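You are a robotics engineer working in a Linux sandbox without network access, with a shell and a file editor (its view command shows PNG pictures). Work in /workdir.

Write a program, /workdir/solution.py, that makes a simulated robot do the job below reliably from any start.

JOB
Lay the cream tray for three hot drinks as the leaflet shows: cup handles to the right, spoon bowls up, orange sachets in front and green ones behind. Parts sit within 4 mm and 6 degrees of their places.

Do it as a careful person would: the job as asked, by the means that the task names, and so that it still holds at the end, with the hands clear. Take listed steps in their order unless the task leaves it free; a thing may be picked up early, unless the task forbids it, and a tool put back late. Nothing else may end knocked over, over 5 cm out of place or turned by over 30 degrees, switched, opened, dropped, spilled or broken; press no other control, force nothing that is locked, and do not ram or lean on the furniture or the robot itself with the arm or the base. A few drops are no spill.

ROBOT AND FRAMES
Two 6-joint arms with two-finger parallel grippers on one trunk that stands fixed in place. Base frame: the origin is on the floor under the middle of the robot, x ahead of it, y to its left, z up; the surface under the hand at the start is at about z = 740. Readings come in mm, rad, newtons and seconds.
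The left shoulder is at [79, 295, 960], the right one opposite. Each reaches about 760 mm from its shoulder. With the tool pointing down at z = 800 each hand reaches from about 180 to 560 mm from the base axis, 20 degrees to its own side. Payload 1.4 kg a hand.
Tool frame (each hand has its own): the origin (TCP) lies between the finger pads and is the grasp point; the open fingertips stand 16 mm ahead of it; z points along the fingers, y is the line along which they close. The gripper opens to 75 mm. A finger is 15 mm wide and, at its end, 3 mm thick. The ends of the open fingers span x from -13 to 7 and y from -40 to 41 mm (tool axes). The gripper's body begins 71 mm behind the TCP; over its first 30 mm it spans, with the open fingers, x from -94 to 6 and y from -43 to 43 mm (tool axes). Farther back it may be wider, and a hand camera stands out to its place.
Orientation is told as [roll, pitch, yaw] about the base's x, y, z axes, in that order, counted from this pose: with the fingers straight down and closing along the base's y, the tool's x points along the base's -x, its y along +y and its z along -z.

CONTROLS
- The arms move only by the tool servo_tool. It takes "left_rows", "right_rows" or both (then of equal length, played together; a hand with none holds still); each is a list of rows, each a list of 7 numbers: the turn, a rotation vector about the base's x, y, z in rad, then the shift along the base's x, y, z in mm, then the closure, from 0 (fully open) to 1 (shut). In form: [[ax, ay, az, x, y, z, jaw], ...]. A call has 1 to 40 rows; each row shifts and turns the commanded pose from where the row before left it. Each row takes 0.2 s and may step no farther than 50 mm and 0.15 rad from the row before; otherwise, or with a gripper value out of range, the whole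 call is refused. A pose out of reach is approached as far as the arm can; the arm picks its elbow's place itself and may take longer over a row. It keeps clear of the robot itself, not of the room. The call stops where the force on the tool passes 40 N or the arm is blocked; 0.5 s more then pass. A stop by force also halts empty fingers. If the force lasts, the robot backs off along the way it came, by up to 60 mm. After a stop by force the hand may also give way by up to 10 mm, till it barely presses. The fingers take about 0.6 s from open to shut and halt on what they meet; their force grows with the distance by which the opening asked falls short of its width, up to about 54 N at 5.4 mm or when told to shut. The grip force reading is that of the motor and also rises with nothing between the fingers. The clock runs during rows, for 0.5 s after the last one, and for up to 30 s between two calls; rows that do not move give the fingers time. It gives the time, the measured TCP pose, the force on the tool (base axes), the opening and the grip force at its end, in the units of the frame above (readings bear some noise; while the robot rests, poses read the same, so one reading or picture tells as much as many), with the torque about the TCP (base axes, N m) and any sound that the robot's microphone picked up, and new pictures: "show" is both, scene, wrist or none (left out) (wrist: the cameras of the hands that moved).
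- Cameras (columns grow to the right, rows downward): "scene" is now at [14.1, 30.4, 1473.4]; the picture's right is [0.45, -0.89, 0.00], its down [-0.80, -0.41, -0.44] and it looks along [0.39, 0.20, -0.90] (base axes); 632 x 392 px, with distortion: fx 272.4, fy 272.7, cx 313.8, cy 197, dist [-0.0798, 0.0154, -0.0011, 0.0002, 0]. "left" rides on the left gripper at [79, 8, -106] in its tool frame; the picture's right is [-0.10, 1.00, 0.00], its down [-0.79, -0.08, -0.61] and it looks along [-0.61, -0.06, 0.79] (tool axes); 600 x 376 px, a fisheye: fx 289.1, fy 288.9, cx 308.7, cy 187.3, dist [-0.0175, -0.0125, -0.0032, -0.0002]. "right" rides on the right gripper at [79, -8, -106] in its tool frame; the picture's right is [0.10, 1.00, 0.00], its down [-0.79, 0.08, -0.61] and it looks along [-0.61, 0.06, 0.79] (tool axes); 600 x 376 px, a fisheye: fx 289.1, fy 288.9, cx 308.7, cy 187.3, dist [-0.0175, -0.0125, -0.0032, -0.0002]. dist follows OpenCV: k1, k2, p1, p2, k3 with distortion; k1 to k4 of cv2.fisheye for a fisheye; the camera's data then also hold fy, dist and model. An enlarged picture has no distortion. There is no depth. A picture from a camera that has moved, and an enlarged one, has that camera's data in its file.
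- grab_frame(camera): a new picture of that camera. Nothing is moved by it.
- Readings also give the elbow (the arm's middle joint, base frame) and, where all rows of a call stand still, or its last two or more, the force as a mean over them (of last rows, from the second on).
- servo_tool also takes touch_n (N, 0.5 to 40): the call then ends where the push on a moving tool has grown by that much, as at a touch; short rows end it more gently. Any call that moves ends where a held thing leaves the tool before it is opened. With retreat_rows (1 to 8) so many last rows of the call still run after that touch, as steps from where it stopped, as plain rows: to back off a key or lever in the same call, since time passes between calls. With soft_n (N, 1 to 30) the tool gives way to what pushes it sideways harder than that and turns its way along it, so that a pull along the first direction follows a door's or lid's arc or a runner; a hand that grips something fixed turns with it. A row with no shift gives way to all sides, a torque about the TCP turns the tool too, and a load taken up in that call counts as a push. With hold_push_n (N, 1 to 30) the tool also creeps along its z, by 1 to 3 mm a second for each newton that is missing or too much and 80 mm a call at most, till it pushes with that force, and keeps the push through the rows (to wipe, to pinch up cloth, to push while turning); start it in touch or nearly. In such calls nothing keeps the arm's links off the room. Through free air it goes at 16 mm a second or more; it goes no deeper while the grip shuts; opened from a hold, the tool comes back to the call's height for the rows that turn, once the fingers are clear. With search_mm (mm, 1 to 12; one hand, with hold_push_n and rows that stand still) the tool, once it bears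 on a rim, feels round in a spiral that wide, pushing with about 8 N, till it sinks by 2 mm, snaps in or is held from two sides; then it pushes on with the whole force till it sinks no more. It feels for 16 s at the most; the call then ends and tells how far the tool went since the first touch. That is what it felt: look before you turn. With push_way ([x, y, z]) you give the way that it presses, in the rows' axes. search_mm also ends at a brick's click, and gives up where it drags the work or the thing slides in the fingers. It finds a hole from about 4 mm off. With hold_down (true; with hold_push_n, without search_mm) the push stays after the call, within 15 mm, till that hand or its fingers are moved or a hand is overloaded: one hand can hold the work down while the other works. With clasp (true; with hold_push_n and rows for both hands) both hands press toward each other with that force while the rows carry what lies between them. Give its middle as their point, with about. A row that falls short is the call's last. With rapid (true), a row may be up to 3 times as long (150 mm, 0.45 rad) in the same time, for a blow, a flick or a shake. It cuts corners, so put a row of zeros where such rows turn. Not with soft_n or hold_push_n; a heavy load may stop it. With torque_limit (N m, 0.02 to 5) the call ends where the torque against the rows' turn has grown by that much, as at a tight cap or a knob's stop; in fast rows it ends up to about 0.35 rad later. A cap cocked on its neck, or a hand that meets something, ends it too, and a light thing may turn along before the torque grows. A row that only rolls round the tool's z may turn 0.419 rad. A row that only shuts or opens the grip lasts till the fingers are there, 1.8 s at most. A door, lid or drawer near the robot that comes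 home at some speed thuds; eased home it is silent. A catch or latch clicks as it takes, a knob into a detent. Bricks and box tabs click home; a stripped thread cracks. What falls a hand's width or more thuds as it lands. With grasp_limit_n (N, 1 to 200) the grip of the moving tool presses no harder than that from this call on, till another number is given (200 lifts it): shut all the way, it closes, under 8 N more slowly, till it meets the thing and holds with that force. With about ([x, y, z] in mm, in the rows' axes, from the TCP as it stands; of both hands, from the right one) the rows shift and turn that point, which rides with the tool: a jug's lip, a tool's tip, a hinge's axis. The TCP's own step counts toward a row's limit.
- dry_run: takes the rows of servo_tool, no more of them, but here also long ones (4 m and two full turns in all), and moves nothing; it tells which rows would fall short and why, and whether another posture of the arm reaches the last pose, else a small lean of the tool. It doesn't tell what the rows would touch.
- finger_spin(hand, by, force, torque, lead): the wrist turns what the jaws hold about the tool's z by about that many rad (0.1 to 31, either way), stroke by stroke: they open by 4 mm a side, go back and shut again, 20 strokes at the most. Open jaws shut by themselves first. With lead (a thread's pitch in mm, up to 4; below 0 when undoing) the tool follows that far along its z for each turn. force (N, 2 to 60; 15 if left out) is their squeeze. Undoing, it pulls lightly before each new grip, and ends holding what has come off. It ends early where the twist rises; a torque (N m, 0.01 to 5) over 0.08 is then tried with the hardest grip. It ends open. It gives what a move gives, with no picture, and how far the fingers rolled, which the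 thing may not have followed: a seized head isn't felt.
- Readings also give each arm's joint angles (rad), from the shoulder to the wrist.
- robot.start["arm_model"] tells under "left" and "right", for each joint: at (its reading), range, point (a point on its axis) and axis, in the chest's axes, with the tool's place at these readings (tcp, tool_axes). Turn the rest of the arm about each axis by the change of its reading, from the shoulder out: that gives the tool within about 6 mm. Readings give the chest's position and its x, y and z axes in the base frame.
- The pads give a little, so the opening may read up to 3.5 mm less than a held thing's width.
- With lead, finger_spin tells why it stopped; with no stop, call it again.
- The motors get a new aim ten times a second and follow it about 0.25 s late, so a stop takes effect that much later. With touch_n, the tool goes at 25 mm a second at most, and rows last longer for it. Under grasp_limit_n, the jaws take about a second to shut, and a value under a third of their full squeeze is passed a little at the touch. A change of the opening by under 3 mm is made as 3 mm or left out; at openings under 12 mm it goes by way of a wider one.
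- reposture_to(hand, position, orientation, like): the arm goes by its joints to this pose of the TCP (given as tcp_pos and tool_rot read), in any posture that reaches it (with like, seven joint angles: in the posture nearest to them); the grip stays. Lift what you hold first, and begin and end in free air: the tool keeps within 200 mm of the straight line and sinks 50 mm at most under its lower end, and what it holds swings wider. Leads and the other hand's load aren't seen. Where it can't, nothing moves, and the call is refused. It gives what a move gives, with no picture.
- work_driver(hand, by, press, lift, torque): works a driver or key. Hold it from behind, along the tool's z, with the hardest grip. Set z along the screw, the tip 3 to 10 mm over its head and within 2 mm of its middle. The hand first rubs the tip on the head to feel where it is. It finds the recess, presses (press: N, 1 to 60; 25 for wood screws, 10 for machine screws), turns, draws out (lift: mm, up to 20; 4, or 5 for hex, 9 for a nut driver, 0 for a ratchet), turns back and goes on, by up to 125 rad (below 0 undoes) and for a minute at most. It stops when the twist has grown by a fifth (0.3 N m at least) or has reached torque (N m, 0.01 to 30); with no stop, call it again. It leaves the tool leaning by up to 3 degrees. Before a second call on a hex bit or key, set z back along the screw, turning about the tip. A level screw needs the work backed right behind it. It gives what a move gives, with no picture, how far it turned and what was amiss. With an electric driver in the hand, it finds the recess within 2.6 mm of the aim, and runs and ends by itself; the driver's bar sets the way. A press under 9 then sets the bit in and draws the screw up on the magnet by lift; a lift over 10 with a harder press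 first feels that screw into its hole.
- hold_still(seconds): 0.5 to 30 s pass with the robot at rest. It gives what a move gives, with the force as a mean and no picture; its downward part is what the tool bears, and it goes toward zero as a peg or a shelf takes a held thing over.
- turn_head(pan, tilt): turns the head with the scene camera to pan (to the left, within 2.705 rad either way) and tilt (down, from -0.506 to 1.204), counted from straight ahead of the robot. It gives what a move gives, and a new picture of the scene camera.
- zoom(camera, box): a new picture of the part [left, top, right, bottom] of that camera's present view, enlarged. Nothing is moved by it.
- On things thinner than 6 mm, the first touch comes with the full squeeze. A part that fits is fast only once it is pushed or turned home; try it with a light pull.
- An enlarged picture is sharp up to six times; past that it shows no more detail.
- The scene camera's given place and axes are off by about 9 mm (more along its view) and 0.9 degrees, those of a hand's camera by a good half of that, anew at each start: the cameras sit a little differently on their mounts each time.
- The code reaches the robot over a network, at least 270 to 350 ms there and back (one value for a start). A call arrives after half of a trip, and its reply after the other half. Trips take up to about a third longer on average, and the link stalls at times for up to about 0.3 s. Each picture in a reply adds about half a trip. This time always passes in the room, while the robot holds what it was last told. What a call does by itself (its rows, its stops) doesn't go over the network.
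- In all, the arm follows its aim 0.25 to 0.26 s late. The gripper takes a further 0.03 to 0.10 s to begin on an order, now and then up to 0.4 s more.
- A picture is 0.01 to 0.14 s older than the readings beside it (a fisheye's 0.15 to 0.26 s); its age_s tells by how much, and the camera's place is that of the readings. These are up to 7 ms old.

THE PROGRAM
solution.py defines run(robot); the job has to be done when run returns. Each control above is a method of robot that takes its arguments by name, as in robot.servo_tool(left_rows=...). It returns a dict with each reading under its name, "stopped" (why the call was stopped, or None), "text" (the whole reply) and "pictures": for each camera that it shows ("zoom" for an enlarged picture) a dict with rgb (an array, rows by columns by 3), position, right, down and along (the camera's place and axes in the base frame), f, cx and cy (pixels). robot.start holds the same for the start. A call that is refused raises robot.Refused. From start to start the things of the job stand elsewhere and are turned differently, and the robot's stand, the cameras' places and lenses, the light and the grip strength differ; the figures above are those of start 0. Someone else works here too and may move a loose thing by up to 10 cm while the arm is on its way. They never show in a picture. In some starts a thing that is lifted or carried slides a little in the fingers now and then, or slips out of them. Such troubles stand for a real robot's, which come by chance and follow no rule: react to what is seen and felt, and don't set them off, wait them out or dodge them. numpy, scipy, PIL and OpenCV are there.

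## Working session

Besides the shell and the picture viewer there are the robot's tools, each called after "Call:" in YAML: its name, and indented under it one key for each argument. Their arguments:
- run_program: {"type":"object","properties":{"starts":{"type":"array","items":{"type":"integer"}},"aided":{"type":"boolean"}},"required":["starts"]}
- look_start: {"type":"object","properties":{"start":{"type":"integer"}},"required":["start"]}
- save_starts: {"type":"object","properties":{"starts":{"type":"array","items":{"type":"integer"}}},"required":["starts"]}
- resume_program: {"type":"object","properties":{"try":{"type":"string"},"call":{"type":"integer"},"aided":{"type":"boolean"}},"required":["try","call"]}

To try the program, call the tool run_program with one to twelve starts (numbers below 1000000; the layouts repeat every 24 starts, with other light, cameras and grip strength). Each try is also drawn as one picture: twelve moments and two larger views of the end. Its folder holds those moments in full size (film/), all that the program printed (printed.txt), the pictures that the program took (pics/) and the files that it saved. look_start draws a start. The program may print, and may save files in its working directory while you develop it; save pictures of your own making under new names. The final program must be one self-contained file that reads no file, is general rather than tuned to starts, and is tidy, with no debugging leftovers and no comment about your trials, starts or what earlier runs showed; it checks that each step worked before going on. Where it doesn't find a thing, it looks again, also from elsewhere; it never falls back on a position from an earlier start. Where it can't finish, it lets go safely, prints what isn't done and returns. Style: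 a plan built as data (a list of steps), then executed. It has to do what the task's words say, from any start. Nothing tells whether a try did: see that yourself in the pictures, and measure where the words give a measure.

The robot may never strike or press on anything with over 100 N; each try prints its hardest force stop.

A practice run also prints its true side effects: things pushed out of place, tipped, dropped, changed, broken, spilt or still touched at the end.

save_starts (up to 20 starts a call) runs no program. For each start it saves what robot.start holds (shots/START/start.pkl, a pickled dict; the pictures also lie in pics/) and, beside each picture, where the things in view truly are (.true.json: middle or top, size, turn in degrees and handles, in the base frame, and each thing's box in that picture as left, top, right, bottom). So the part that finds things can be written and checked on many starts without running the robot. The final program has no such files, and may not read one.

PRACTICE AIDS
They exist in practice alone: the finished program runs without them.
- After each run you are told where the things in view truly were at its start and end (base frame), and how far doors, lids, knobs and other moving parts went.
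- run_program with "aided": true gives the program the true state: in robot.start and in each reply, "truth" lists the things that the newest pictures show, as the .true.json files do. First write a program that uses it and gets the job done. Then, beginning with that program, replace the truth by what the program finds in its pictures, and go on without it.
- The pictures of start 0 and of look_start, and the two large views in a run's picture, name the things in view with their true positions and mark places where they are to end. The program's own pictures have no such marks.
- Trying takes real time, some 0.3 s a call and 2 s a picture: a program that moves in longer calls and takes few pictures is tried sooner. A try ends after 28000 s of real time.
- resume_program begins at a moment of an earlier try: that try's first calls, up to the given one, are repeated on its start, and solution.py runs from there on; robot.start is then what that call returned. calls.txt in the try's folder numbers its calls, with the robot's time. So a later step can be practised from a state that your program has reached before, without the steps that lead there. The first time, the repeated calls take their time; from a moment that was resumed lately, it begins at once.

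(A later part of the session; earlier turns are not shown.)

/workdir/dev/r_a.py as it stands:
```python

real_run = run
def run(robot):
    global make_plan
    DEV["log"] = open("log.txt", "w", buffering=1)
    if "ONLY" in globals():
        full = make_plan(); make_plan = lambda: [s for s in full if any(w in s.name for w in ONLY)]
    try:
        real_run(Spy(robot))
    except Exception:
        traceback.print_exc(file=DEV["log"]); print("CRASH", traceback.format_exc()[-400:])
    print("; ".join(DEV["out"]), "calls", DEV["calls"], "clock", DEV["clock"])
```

```bash
cd /workdir; wc -l src/*.py dev/tail.py dev/r_a.py; cat src/a_geom.py src/g_skills.py
```

```text
    95 src/a_geom.py
   296 src/b_arm.py
   254 src/c_view.py
   494 src/d_shapes.py
   479 src/e_world.py
   300 src/f_plan.py
   262 src/g_skills.py
   274 src/h_run.py
    87 dev/tail.py
    12 dev/r_a.py
  2553 total
from collections import Counter, defaultdict
from contextlib import suppress
from dataclasses import dataclass, replace
from functools import cache
from heapq import heappop, heappush
from itertools import product

import cv2
import numpy as np
from scipy.linalg import block_diag
from scipy.ndimage import maximum_filter
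from scipy.spatial.distance import cdist
from scipy.spatial.transform import Rotation
from scipy.stats import siegelslopes

# ------------------------------------------------------------------ geometry
# Poses are 4 x 4 matrices, lengths are in mm.

X, Y, Z = np.eye(3)
DEG = np.pi / 180


def unit(v):
    v = np.asarray(v, float)
    return v / np.maximum(np.linalg.norm(v, axis=-1, keepdims=True), 1e-9)


def pose(position=(0, 0, 0), rotation=None):
    T = np.zeros(np.shape(position)[:-1] + (4, 4)) + np.eye(4)
    T[..., :3, 3] = position
    if rotation is not None:
        T[..., :3, :3] = rotation
    return T


def rotvec_matrix(v):
    return cv2.Rodrigues(np.asarray(v, float))[0]


def rotvec(R):
    return Rotation.from_matrix(R[:3, :3]).as_rotvec()


def shift(x=0.0, y=0.0, z=0.0):
    return pose((x, y, z))


def turn(axis, degrees):
    return pose(rotation=rotvec_matrix(axis * degrees * DEG))


def inverse(T):
    return pose(-T[:3, :3].T @ T[:3, 3], T[:3, :3].T)


def apply(T, points):
    points = np.asarray(points, float)
    return points @ np.swapaxes(T[..., :3, :3], -1, -2) + (T[..., None, :3, 3] if points.ndim > 1 else T[..., :3, 3])


def nudged(T, delta):
    """T shifted by delta[:3] (mm) and turned about its own origin by delta[3:] (degrees), in outer axes."""
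    return pose(T[:3, 3] + delta[:3], rotvec_matrix(np.asarray(delta[3:]) * DEG) @ T[:3, :3])


def difference(A, B):
    """The delta for which nudged(B, delta) is A."""
    return np.r_[A[:3, 3] - B[:3, 3], rotvec(A[:3, :3] @ B[:3, :3].T) / DEG]


def yaw_of(T):
    return np.arctan2(T[1, 0] - T[0, 1], T[0, 0] + T[1, 1]) / DEG


def tilt_of(T):
    return np.arccos(np.clip(T[2, 2], -1, 1)) / DEG


def wrap(degrees, period=360.0):
    return (degrees + period / 2) % period - period / 2


def upright(x, y, z, yaw=0.0):
    return shift(x, y, z) @ turn(Z, yaw)


def norm(v):
    return float(np.linalg.norm(v))

def note(*words):
    pass

def record(*things):
    pass



# ------------------------------------------------------------------ taking and leaving things

VIEWPOINTS = (((0, 0), 0, 0), ((0, 0), 10, -60), ((0, -40), 0, 60), ((0, 60), 25, 30), ((20, -60), 25, -20), ((0, 0), 35, 60))
LOOKOUTS = list(product((300, 520), (-380, -130, 160, 420, 680)))


class Hands:
    """The skills. Each checks its own outcome and raises Trouble if that is not as planned."""

    def __init__(self, world):
        self.world, self.planner = world, Planner(world)

    def travel(self, arm, q, margin=ROOMY):
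        arm.swing(self.planner.way(arm, q, margin))

    def park(self, arm):
        """Take an empty hand out of the head camera's way."""
        if not arm.parked and not arm.held:
            self.travel(arm, PARKED[arm.name])

    def view_from_above(self, arm, point, lean, roll, margin=ROOMY):
        """Take the hand to where its camera sees the point, and return the picture; None if there is no such place."""
        heading = np.arctan2(point[1] - 300 * arm.side, point[0] - 60) / DEG
        tool = turn(Z, heading) @ turn(Y, -lean) @ turn(Z, roll) @ DOWN
        camera = tool @ arm.mount
        sight = camera[:3, :3] @ [0, -np.sin(15 * DEG), np.cos(15 * DEG)]
        tools = np.array([pose(point - distance * sight - camera[:3, 3] + up * Z) @ tool
                          for distance in (300, 340, 380) for up in (0, 40)])
        tools = tools[np.isfinite(strain(arm.angles(tools))) & (self.planner.gauge(arm, ROOMY + 25)(tools) >= ROOMY)]
        if len(tools):
            self.travel(arm, arm.angles(tools[0]), margin)
            return self.world.hand_view(arm)
        return None

    def calibrate(self, arm):
        """Look at the tray from several postures, to learn where the hand truly is."""
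        looks = 0
        for (x, y), lean, roll in VIEWPOINTS:
            point = apply(self.world.tray.pose, (x, y + 45 * (arm.side - 1), 0))
            view = self.view_from_above(arm, point, lean, roll, ROOMY + 25 * (looks < 2))
            if view and self.world.look_at_fingers(view) and not self.world.look(arm, view=view):
                self.world.balance(view)
                looks += 1
        self.park(arm)
        if looks < 2:
            raise Trouble(f"the {arm.name} hand does not see the tray")

    def look_about(self, thing):
        """Look for a lost thing with the hands' cameras, nearest to where it was first."""
        for roll, spot in product((0, -60, 60), sorted(LOOKOUTS, key=lambda spot: norm(spot - thing.last[:2, 3]))):
            arm = self.world.arms[int(spot[1] < 0)]
            if thing.lost and not arm.held:
                self.park(self.world.other(arm))
                view = self.view_from_above(arm, np.array([*spot, MAT]), 5, roll, ROOMY + 25)
                if view:
                    self.world.search(thing, [view], np.add(spot, [[-150, -190], [150, 190]]))
        for arm in self.world.arms:
            self.park(arm)

    def watch(self, arm, things=(), near=None, both=False, strict=True):
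        """Look with the hand's camera, or with the head's too; what stands near a point helps to place the hand."""
        world = self.world
        near = things[0].middle if near is None else near
        others = [t for t in world.things if t not in (*things, arm.held, world.tray) and t.shape is not LEAFLET]
        helpers = sorted((t for t in others if norm(t.middle - near) < 170), key=lambda t: norm(t.middle - near))[:5]
        missed = world.look(arm, things, helpers, [world.zoom(near, 165)] if both else [])
        if missed and strict:
            raise Trouble(f"the {missed[0].name} is not where it should be")

    def approach(self, arm, thing, grasp, style, both=False):
        """Bring the open fingers round the thing, looking on the way."""
        shape = thing.shape

        def target(distance):
            return backed_off(shape, lifted(thing.pose @ grasp, thing.pose[:3, 3], 0, style), distance, style)
        things = [thing, *([thing.support] if thing.support not in (None, self.world.tray) else [])]
        arm.open_to(shape.gap)
        self.travel(arm, arm.angles(target(shape.depth + HOVER)))
        self.watch(arm, things, both=True)
        arm.step(target(shape.depth + 14))
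        self.watch(arm, things, both=both)
        note("  approach", arm.miss(target(shape.depth + 14)))
        arm.creep(target, shape.depth + 14, shape.depth + 3, 6)
        arm.settle(target(shape.depth + 3), within=1.5)
        arm.creep(target, shape.depth + 3, 0, 7)
        self.watch(arm, things)
        arm.settle(target(0), within=0.9)
        note("  at", arm.miss(target(0)), arm.force)

    def take(self, arm, thing, grasp):
        """Shut the fingers; they turn and centre the thing between them."""
        arm.squeeze(thing.shape.squeeze)
        note("  width", arm.width)
        if not max(thing.shape.width - 4.5, 0.4) < arm.width < thing.shape.width + 4:
            raise Trouble(f"the {arm.name} hand did not get the {thing.name}")
        slip = difference(inverse(arm.tool) @ thing.pose @ grasp, np.eye(4)) * SLIDING
        thing.put(thing.pose, thing.shape.play)
        arm.held, arm.held_width = thing, arm.width
        arm.grip = arm.first_grip = nudged(np.eye(4), slip) @ inverse(grasp)
        arm.update()

    def pick(self, arm, thing, grasp):
        costs = self.planner.taking(arm, thing, grasp[None])[..., 0]
        i, k = np.unravel_index(costs.argmin(), costs.shape)
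        shape, lift = thing.shape, thing.lift
        style, twist = shape.styles[i], turn(Z, shape.twists[k])
        self.approach(arm, thing, twist @ grasp, style)
        thing.pose = lifted(thing.pose @ twist, thing.pose[:3, 3], 0, style)
        self.take(arm, thing, grasp)
        foot = thing.pose[:3, 3]
        start, clear = leaned(arm.tool, foot, -style.lean()), min(lift, 55 if shape.slim else 40)
        for low, high, stride in ((0, clear, 10), (clear, lift, 26))[:1 + (clear < lift)]:
            arm.creep(lambda height: lifted(start, foot, height, style), low, high, stride, arm.grip[:3, 3])
        self.watch(arm, near=thing.middle)

    def hand_over(self, giver, place):
        """Pass the held thing to the other hand, which is returned."""
        thing, taker = giver.held, self.world.other(giver)
        onward = self.planner.leaving(taker, thing, place, thing.shape.grasps).min((0, 1))
        cost, chosen, meeting = self.planner.meeting(giver, inverse(giver.grip), taker, thing, onward)
        note("  meeting", cost)
        if not np.isfinite(cost):
            raise Trouble(f"the hands cannot pass the {thing.name}")
        grasp = thing.shape.grasps[chosen]
        self.travel(giver, giver.angles(meeting @ inverse(giver.grip)))
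        self.watch(giver, near=thing.middle, both=True)
        thing.put(thing.pose, (2, 2, 2, 1, 1, 1))
        giver.held = None
        try:
            self.approach(taker, thing, grasp, thing.shape.styles[0], both=True)
            self.take(taker, thing, grasp)
        finally:
            giver.held = thing
        self.release(giver)
        self.watch(taker, near=thing.middle, both=True)
        with suppress(NoWay):       # if the taker is in the way, the giver waits where it is
            self.park(giver)
        return taker

    def put(self, arm, place, anyhow=False):
        """Set the held thing down at the place; `anyhow`, also if it cannot be seen or does not go in."""
        thing, shape, foot = arm.held, arm.held.shape, arm.grip[:3, 3]
        costs = self.planner.leaving(arm, thing, place, inverse(arm.grip)[None])[..., 0]
        note("  put cost", costs.min(), costs.min(1))
        if not np.isfinite(costs.min()):
            raise Trouble(f"the {thing.name} cannot be put down with this grip")
        i, chosen = np.unravel_index(costs.argmin(), costs.shape)
        style, high, low, edge = shape.styles[i], place.rim + 16, place.rim + 7, place.rim + 2.5

        def target(height):
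            seat = shift(shape.slant * style.lean()) @ place.poses()[chosen]
            return lifted(seat @ inverse(arm.grip), seat[:3, 3], height, style)

        def miss(height):
            return arm.miss(target(height), arm.grip[:3, 3])

        def watch(height, things=(), both=True):
            self.watch(arm, things, thing.middle, both, not anyhow)
            note("  lower", height, miss(height), arm.force, place)

        def line_up():
            arm.step(target(high + 4))
            arm.step(target(high))
            arm.creep(target, high, low, 5, foot)
            watch(low)
            if norm(miss(low)[3:]) > 2.0:
                arm.step(target(low))
            arm.creep(target, low, edge, 3, foot)
            arm.settle(target(edge), foot)
            note("  at rim", miss(edge))

        def descend():
            marks = np.linspace(edge, 3, int(place.rim / 6) + 2)
            for upper, lower in zip(marks, marks[1:]):
                arm.creep(target, upper, lower, 6, foot, (0.4, 0.4, 0.3))
                if miss(lower)[2] < (-4 if arm.force[2] > 5 else -12):
                    return
            if shape.slim and norm(miss(3)[3:5]) > 1.0:
                arm.step(target(3))
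            if shape.flat:
                arm.settle(target(3), foot)
            if not shape.slim:      # pressing on a slim thing would swing its foot aside
                arm.creep(target, 3, -2, 6, foot, (0.4, 0.4, 0))
        self.travel(arm, arm.angles(target(place.lift)))
        watch(place.lift, [place.support] * (place.support is not self.world.tray))
        for last in (False, False, True):
            line_up()
            descend()
            watch(0, both=False)
            down = -miss(0)[2] < max(2.2, place.rim / 3)
            true = shape.slim or norm(miss(0)[:2]) < 2.2 and (shape.flat or place.error(thing)[1] < 3.2)
            if down and (true or last) or anyhow and last:
                break
            arm.creep(target, -miss(0)[2], high, 12, foot)
        else:
            raise Trouble(f"the {thing.name} does not go down into its place")
        if abs(place.lead) > 1.5:
            axis = place.support.pose
            arm.settle(axis @ turn(Z, 1.8 * np.clip(place.lead, -8, 8)) @ inverse(axis) @ target(3), foot)
            note("  lead", place.lead)
        if shape.slim and style.lean():
            self.nudge_upright(arm)
        self.release(arm, style)
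        place.receive(thing)
        self.watch(arm, [thing], both=True)
        place.seat(thing)
        note("placed", place, thing)

    def nudge_upright(self, arm):
        """Loosen the grip on a slim thing that leans in its hole, and bring its top over its foot with the fingers aslant."""
        T = arm.held.pose
        tool = upright(*T[:3, 3], yaw_of(T)) @ inverse(arm.grip)
        tool = leaned(tool, tool[:3, 3], 4.0)
        arm.open_to(arm.width + 3.5)
        arm.step(tool)
        arm.settle(tool)
        note("  nudged", arm.miss(tool), arm.width)

    def let_down(self, arm):
        """The last resort: lower the held thing until it bears on something, and let it go."""
        thing = arm.held
        height = apply(thing.pose, thing.shape.skin)[:, 2].min() - TABLE
        with suppress(Trouble):
            arm.follow([shift(z=-height) @ arm.command], 5, touch_n=12)
        if arm.held:
            self.release(arm)

    def release(self, arm, style=None):
        """Open the fingers and back them off: straight, if the arm reaches."""
        shape, start = arm.held.shape, raised(arm.tool, arm.held.shape.rise)
        arm.held = None
        arm.open_to(shape.gap, shape.rise)
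        straight = [distance for distance in shape.depth + np.arange(4, HOVER + 1, 4)
                    if strain(arm.angles(backed_off(shape, start, distance, shape.styles[0]))) < 5]
        style = shape.styles[0] if straight or not style else style
        arm.creep(lambda distance: backed_off(shape, start, distance, style), 0,
                  max(straight, default=shape.depth + HOVER), 9)
        note("  released", max(straight, default=0) - shape.depth)

    def withdraw(self, arm, shape):
        """Get the hand, with what it holds, out of a tight spot."""
        arm.play_rows([])
        if arm.parked:
            return
        if not arm.held and arm.width < shape.gap - 2:
            arm.open_to(shape.gap)
        start, distances, options = arm.tool, np.arange(0, 111, 5.0), []

        def target(distance, style):
            if arm.held:
                return lifted(start, apply(start, arm.grip[:3, 3]), distance, style)
            return backed_off(shape, start, distance, style)
        for i, style in enumerate(shape.styles[:2]):
            tools = np.array([target(distance, style) for distance in distances])
            gaps = self.planner.gauge(arm)(tools)
            usable = np.isfinite(strain(arm.angles(tools))) & (gaps > min(gaps[0], 0) - 6 - 20 * bool(arm.held))
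            merits = np.minimum(gaps, 15) - np.abs(distances - 50) / 20 - i
            options += [(merits[k], distances[k], i) for k in range(len(distances)) if usable[1:k + 1].all()]
        _, distance, i = max(options)
        arm.creep(lambda d: target(d, shape.styles[i]), 0, distance, 10, gain=(0.3, 0.3, 0))
```

```bash
cd /workdir; cat src/h_run.py dev/tail.py dev/r_a.py
```

```text
# ------------------------------------------------------------------ the job

@dataclass(eq=False)
class Step:
    """Bring a thing of this name to a pose in the frame of its support."""
    name: str
    support: str
    pose: np.ndarray
    rim: float
    lift: float = 35.0
    period: float = 0.0


def make_plan():
    def on_tray(xy):
        return shift(*xy, TRAY.FLOOR)
    slots, drinks = slot_places(*TRAY.RACK), ("blue", "green", "red")
    rows = ("orange", "orange", "purple", "purple", "green", "green")
    return [*(Step(rows[i] + " sachet", "tray", on_tray(slots[i]), 33.4, 92, 360) for i in (5, 3, 1, 4, 2, 0)),
            Step("holder", "tray", on_tray(TRAY.HOLDER_RING), 6.2, period=120),
            *(Step("spoon", "holder", tube @ shift(z=HOLDER.FLOOR), HOLDER.TUBE_TOP - HOLDER.FLOOR, HOLDER.wall, 360) for tube in HOLDER.TUBES),
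            *(Step(colour + " jar", "tray", on_tray(ring), 6.1) for colour, ring in TRAY.JAR_RINGS.items()),
            *(Step(colour + " lid", colour + " jar", shift(z=JAR.HEIGHT - LID.SEAT), LID.SEAT) for colour in TRAY.JAR_RINGS),
            *(Step(colour + " saucer", "tray", on_tray(TRAY.SAUCER_RINGS[colour]), 2.1) for colour in drinks),
            *(Step(colour + " cup", colour + " saucer", upright(0, 0, SAUCER.WELL, -90), 2.7, 40, 360) for colour in drinks[::-1])]


INVENTORY = [("box", FULL_BOX, WHITE), ("stand", STAND, ANY),
             *((f"{colour} {kind}", shape, COLOURS[colour]) for kind, shape in (("cup", CUP), ("saucer", SAUCER))
               for colour in ("red", "green", "blue")),
             ("holder", HOLDER, BLACK),
             *((f"{colour} {kind}", shape, COLOURS[colour]) for kind, shape in (("jar", JAR), ("lid", LID))
               for colour in ("yellow", "white"))]


FINE, ALLOWED = (3.0, 4.5), (3.8, 5.7)        # mm and degrees: what is aimed at, and what will do in the end
MOST_MOVES = 9


class Job:
    """Works through a plan, always at the first step that the table does not show to be done."""

    def __init__(self, robot, plan):
        self.plan, self.arms = plan, [Arm(robot, "left"), Arm(robot, "right")]
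        self.world = World(robot, self.arms)
        self.hands, self.moves, self.placings = Hands(self.world), Counter(), Counter()
        self.measured = []      # the things that have been measured since the last move
        self.troubles = (Trouble, robot.Refused, ValueError)

    def named(self, name):
        return [thing for thing in self.world.things if thing.name == name and not thing.lost]

    def survey(self):
        """Find everything with the head's camera, calibrate the hands, and look with them for what is still missing."""
        world = self.world
        for arm in self.arms:
            arm.swing([PARKED[arm.name]])
        world.find_tray()
        world.find_plate()
        world.search(world.expect("leaflet", LEAFLET, ANY), [world.zoom(apply(world.tray.pose, [250, 0, 110]), 400)],
                     world.tray.pose[:2, 3] + [[120, -100], [300, 100]])
        views = world.overview()
        for entry in INVENTORY:
            world.search(world.expect(*entry), views)
            self.unpack()
        for arm in self.arms:
            self.hands.calibrate(arm)

    def unpack(self):
        """Add the sachets and the spoons once the box and the stand are found."""
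        for box in self.named("box"):
            if box.shape is FULL_BOX:
                self.world.find_sachets(box)
        for stand in self.named("stand"):
            if not any(thing.shape is SPOON for thing in self.world.things):
                self.world.find_spoons(stand)

    def review(self):
        """Check that everything is where it is believed to be, and look for whatever is not."""
        world, views = self.world, self.world.overview()
        things = sorted((thing for thing in world.things if thing.shape is not LEAFLET), key=lambda thing: thing.level)
        for thing in things:
            if thing.lost or thing in [arm.held for arm in self.arms]:
                continue
            agreement = world.agreement(views, thing)
            if agreement < BORNE_OUT:
                agreement = world.agreement([world.close_up(thing)], thing)
            if agreement < BORNE_OUT:
                note("MOVED", thing.name, agreement)
                before = thing.local, thing.covariance, thing.support
                thing.lose()
                if not self.find(thing, views, max(BORNE_OUT, agreement + 0.2)) and agreement > 0.35:
                    thing.local, thing.covariance, thing.support = before
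        for thing in things:
            if thing.lost and not thing.support and not self.find(thing, views) and not thing.shape.flat:
                self.hands.look_about(thing)
        self.unpack()

    def find(self, thing, views, least=BORNE_OUT):
        world, spot = self.world, thing.last[:2, 3]
        places = [place for place in self.nests(thing) if norm(place.poses()[0][:2, 3] - spot) < 80]
        near = np.clip(spot + [[-140], [140]], *WORK_AREA)
        found = world.search_at(thing, places, least + 0.08) or not thing.shape.flat and any(
            world.search(thing, views, area, least) for area in (near, WORK_AREA))
        note("FOUND", thing.name, found, thing.pose[:3, 3], tilt_of(thing.pose), thing.last[:3, 3])
        return found

    def place(self, step):
        """The step's place, turned as the tray is; None if its support is not known."""
        for support in self.named(step.support):
            twist, period = yaw_of(self.world.tray.pose) - yaw_of(support.pose), support.shape.period
            rest = wrap(twist, period) if period else 0.0
            local = turn(Z, twist - rest) @ step.pose @ turn(Z, rest / 2)
            return Place(support, local, step.rim, step.lift, step.period, rest)
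        return None

    def nests(self, thing):
        """The free places in which a thing of this shape can stand."""
        tray, kind = self.world.tray, thing.name.split()[-1]
        places = [self.place(step) for step in self.plan if step.name.endswith(kind)]
        if thing.shape is SACHET:
            places += [Place(box, shift(x, y, BOX.FLOOR), 33.8, SACHET.lift, 360)
                       for box in self.named("box") for x, y in slot_places(0, 0)]
        elif thing.shape is SPOON:
            places = [replace(place, period=30) for place in places if place]
            places += [Place(stand, shift(x, 0, STAND.FLOOR), 41.5, SPOON.lift, 30)
                       for stand in self.named("stand") for x in STAND.HOLES]
        elif thing.shape is CUP:
            places = [replace(place, period=45) for place in places if place]
        elif thing.shape.tips:
            places += [Place(tray, shift(*ring, TRAY.FLOOR), 2.1) for ring in TRAY.SAUCER_RINGS.values()]
        others = [other for other in self.world.things if other.shape.tips and other is not thing]
        return [place for place in places if place and all(
            other is place.support or norm(other.pose[:3, 3] - place.poses()[0][:3, 3]) > 15 for other in others)]

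    def occupant(self, step):
        place = self.place(step)
        return next((thing for thing in self.named(step.name) if place and place.holds(thing)), None)

    def is_done(self, step, tolerance=None):
        thing = self.occupant(step)
        if thing is None:
            return False
        worth_refining = self.placings[step] < 2 and all(rider.shape.slim for rider in self.world.load(thing)[1:])
        return np.all(np.less(self.place(step).error(thing), tolerance or (FINE if worth_refining else ALLOWED)))

    def next_step(self):
        """The first step that is not done; one that is only not exact is passed over when it has had its moves."""
        for step in self.plan:
            thing = self.occupant(step)
            if self.is_done(step) or thing and self.moves[step] >= MOST_MOVES:
                continue
            if thing and thing not in self.measured:
                self.measure(thing)
            if not self.is_done(step):
                return step
        return None

    def measure(self, thing):
        """Measure a thing that has been placed, along with a loose thing that carries it."""
        thing = thing.support if thing.support and thing.support.shape.tips else thing
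        self.world.measure(thing)
        self.measured += self.world.load(thing)

    def next_move(self, step):
        place, taken = self.place(step), [self.occupant(other) for other in self.plan]
        things = [self.occupant(step)] if self.occupant(step) else [t for t in self.named(step.name) if t not in taken]
        if not place or not things:
            raise Trouble(f"the {step.name if place else step.support} cannot be found")
        moves = []
        for thing in things:
            stations = [nest for nest in self.nests(thing) if not nest.holds(thing)]
            if thing.shape is SPOON:
                stations = [replace(place, period=30)]
            moves.append(self.hands.planner.route(thing, place, stations))
        move = min(moves)
        if not np.isfinite(move.cost):
            if not move.thing.support:
                move.thing.lose()
                self.hands.look_about(move.thing)
            raise Trouble(f"there is no way to bring the {step.name} to its place")
        note("route", move.thing.name, round(move.cost, 1), move.arm.name, move.goal is place, move.passed)
        move.final = move.goal is place
        return move

    def carry_out(self, step):
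        """Make one move toward a step. A thing that is too crowded to be gripped is turned by what stands in it."""
        riders = [other for other in self.plan if other.support == step.name and self.occupant(other)]
        hands, move = self.hands, self.next_move(riders[-1] if len(riders) > 1 else step)
        thing, self.measured = move.thing, []
        origin = next((nest for nest in self.nests(thing) if nest.holds(thing)), None) or Place(
            self.world.tray, inverse(self.world.tray.pose) @ thing.pose, 0.0, thing.lift, 15)
        try:
            hands.pick(move.arm, thing, move.grasp)
            arm = hands.hand_over(move.arm, move.goal) if move.passed else move.arm
            hands.put(arm, move.goal)
            self.placings[step] += move.final
            for arm in self.arms:
                hands.park(arm)
            self.measure(thing)
            if move.final and not self.is_done(step):
                hands.planner.shun(move)
        except self.troubles as trouble:
            note("TROUBLE", trouble)
            hands.planner.shun(move)
            self.recover(thing, move.goal, origin)

    def attempt(self, action, *arguments):
        """Whether the action runs without trouble."""
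        try:
            action(*arguments)
        except self.troubles as trouble:
            note("TROUBLE again", trouble)
            return False
        return True

    def get_clear(self, shape):
        """Draw both hands back and park the empty ones. Returns the arm that still holds something, if one does."""
        for _ in range(3):
            for arm in sorted(self.arms, key=lambda arm: bool(arm.held)):
                self.attempt(self.hands.withdraw, arm, shape)
            if all([self.attempt(self.hands.park, arm) for arm in self.arms]):
                break
        return next((arm for arm in self.arms if arm.held), None)

    def recover(self, thing, goal, origin):
        """Get the hands clear. If one still holds the thing, look about, and put it at its goal or else anywhere safe."""
        arm = self.get_clear(thing.shape)
        if arm:
            self.attempt(self.review)
        for place, anyhow in ((goal, False), (origin, False), *((nest, True) for nest in [origin, *self.nests(thing)])):
            if arm and not place.support.lost:
                self.attempt(self.hands.put, arm, place, anyhow)
                arm = self.get_clear(thing.shape)
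        if arm:
            self.attempt(self.hands.let_down, arm)
            self.get_clear(thing.shape)
        if thing.support:
            self.measure(thing)
        elif not thing.lost:
            thing.lose()

    def work(self):
        self.survey()
        while True:
            self.review()
            step = self.next_step()
            if step is None:
                for thing in filter(None, map(self.occupant, self.plan)):
                    if thing not in self.measured:
                        self.measure(thing)
                step = self.next_step()
            if step is None or self.moves[step] >= MOST_MOVES:
                return
            self.moves[step] += 1
            note("=====", step.name, self.moves[step])
            if not self.attempt(self.carry_out, step):
                self.moves[step] += MOST_MOVES // 3


def run(robot):
    job = Job(robot, make_plan())
    note("job", job)
    try:
        job.work()
    except job.troubles as trouble:
        note("TROUBLE final", trouble)
        print("Stopped:", trouble)
    for step in job.plan:
        if not (job.world.tray and job.is_done(step, (4.0, 6.0))):
            print("Not done:", step.name, "on the", step.support)
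    note("end", job)


import pickle, time, traceback, sys
np.set_printoptions(precision=1, suppress=True, linewidth=200, floatmode="fixed")
REC, DEV = [], dict(log=sys.stdout, truth={}, calls=0, clock=0, doubts=[], out=[], job=None, forces=[])
def say(*w): print(*[round(x, 2) if isinstance(x, float) else x for x in w], file=DEV["log"])
def fmt(v): return " ".join("%.1f" % x for x in v)
def short(t): return t.name[0] + t.name.split()[-1][:3]
def true_local(thing):
    """true pose of the thing's box centre in the true tray frame: x y z yaw tilt"""
    T = DEV["truth"].get("list") or []
    tr = [x for x in T if "tray" in x["name"]]
    if not tr or not DEV["job"]: return ""
    F = inverse(upright(*tr[0]["centre"][:2], 749, tr[0]["yaw"] + 90)); mine = apply(inverse(DEV["job"].world.tray.pose), thing.middle)
    c = [x for x in T if thing.name in x["name"]]
    if not c: return ""
    x = min(c, key=lambda x: norm(apply(F, x["centre"]) - mine))
    return "TRUE " + fmt([*apply(F, x["centre"]), x["yaw"] - tr[0]["yaw"], x["tilt"]])
def believed(thing):
    T = inverse(DEV["job"].world.tray.pose) @ thing.pose
    return "mine " + fmt([*apply(T, thing.shape.middle), yaw_of(T), tilt_of(T)])
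def note(*words):
    k = words[0]
    if k == "doubt":
        DEV["doubts"].append(words[1:]); return
    if DEV["doubts"]:
        say("doubts", *[f"{n[0]}{n.split()[-1][:3]} {q:.2f}/{s:.0f}" for n, q, s in DEV["doubts"] if q < 0.62]); DEV["doubts"].clear()
    if k == "look":
        _, arm, fit, things, n = words
        say(f"L{len(REC)+1:03d}{'!'*(n-1)} c{DEV['calls']} cam[{fmt(fit.x[:6])}]", *[f"{short(t)} {fit.support(t):.2f}/{fit.seen(t):.0f} [{fmt(d)}]" for t, d in zip(things, fit.x[6:].reshape(-1, 6))],
            *[f"tray {fit.support(t):.2f}/{fit.seen(t):.0f}" for t in fit.tally if t.name == "tray"])
    elif k == "job": DEV["job"] = words[1]
    elif k == "end": dump(words[1], "end")
    elif k == "measure":
        _, t, fit, att = words; i = 1; say(f"measure L{len(REC)+1:03d}", t.name, f"{fit.support(t):.2f}/{fit.seen(t):.0f} #{[a[1] for a in att].index(fit)} {att[0][0]:.2f}", believed(t), true_local(t))
    elif k == "placed":
        _, place, t = words; e = place.error(t); say("placed", t.name, "%.1f/%.1f" % e, believed(t), true_local(t)); DEV["out"].append("%s %.1f/%.1f" % (short(t), *e))
    elif k == "  lower":
        s = words[-1].support
        say(*words[:-1], *([believed(s), true_local(s)] if s.shape is HOLDER else []))
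    elif k == "=====":
        if len(REC) and not DEV.get("surveyed"): DEV["surveyed"] = 1; dump(DEV["job"], "survey")
        say(*words, "call", DEV["calls"], "clock", DEV["clock"], "cpu", round(time.process_time()))
    elif k.startswith("TROUBLE"):
        tb = traceback.extract_tb(words[1].__traceback__)
        say(k, repr(words[1]), "call", DEV["calls"], *[f"{f.name}:{f.lineno}" for f in tb]); DEV["out"].append(f"<{words[1]}>")
    elif k not in ("sighting", "purple", "green", "orange") or DEV.get("surveyed"):
        say(*words)
        if k in ("MOVED", "FOUND"): DEV["out"].append(f"<{k} {words[1]} {words[2] if k == 'FOUND' else ''}>")
def record(world, view, extra, loose, poses):
    old = [t.local for t in loose]
    for t, T in sorted(zip(loose, poses), key=lambda e: e[0].level): t.pose = T
    ims = []
    for v in [view, *extra]:
        im = np.ascontiguousarray((255 * (v.rgb[..., ::-1] / 255) ** .75).astype(np.uint8))
        im = cv2.resize(im, None, fx=1.5, fy=1.5, interpolation=cv2.INTER_CUBIC)
        for t in loose:
            e = world.outline(v, t)
            if len(e) == 0: continue
            uv, n = edge_pixels(v, e.moved(t.pose)); gap, st = find_edges(v, uv, n, e.kind, 1.5)
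            for u, g, k in zip(uv, gap, st):
                cv2.circle(im, tuple(np.round(((u + .5) * 1.5 - .5) * 16).astype(int)), 16, (255, 0, 255) if abs(g) < 1 and k > .02 else (0, 255, 255), -1, cv2.LINE_AA, 4)
        ims.append(im)
    for t, T in zip(loose, old): t.local = T
    REC.append(0)
    for k, im in enumerate(ims): cv2.imwrite(f"look{len(REC):03d}{'abcd'[k]}.jpg", im, [cv2.IMWRITE_JPEG_QUALITY, 88])
def dump(job, name):
    W = job.world; np.save("forces.npy", np.array(DEV["forces"]))
    if W.scene is None: return
    pickle.dump(dict(things=[(t.name, type(t.shape).__name__, t.colour, t.pose, t.covariance) for t in W.things], scene=W.scene.pose, whites={(k.name if k else None): v for k, v in W.whites.items()},
                     supports=[W.things.index(t.support) if t.support else None for t in W.things],
                     arms=[(a.errors, a.covariance, a.q) for a in W.arms]), open(name + ".pkl", "wb"))
class Spy:
    def __init__(self, robot): self.robot, self.start, self.Refused = robot, robot.start, robot.Refused
    def __getattr__(self, name):
        def call(**k):
            DEV["calls"] += 1
            r = getattr(self.robot, name)(**k)
            if r.get("truth") and any("tray" in x["name"] for x in r["truth"]): DEV["truth"]["list"] = r["truth"]
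            DEV["clock"] = r.get("clock", DEV["clock"])
            for h in ("left", "right"):
                if name == "servo_tool" and h + "_rows" in k:
                    q = r[h + "_joint angles"]; DEV["forces"].append((DEV["calls"], h == "left", *q, *r[h + "_wrist_force"]))
            extra = [l for l in r.get("text", "").splitlines() if any(w in l.lower() for w in ("sound", "heard", "thud", "click"))]
            if extra: say("  SOUND", DEV["calls"], *extra)
            return r
        return call

real_run = run
def run(robot):
    global make_plan
    DEV["log"] = open("log.txt", "w", buffering=1)
    if "ONLY" in globals():
        full = make_plan(); make_plan = lambda: [s for s in full if any(w in s.name for w in ONLY)]
    try:
        real_run(Spy(robot))
    except Exception:
        traceback.print_exc(file=DEV["log"]); print("CRASH", traceback.format_exc()[-400:])
    print("; ".join(DEV["out"]), "calls", DEV["calls"], "clock", DEV["clock"])
```

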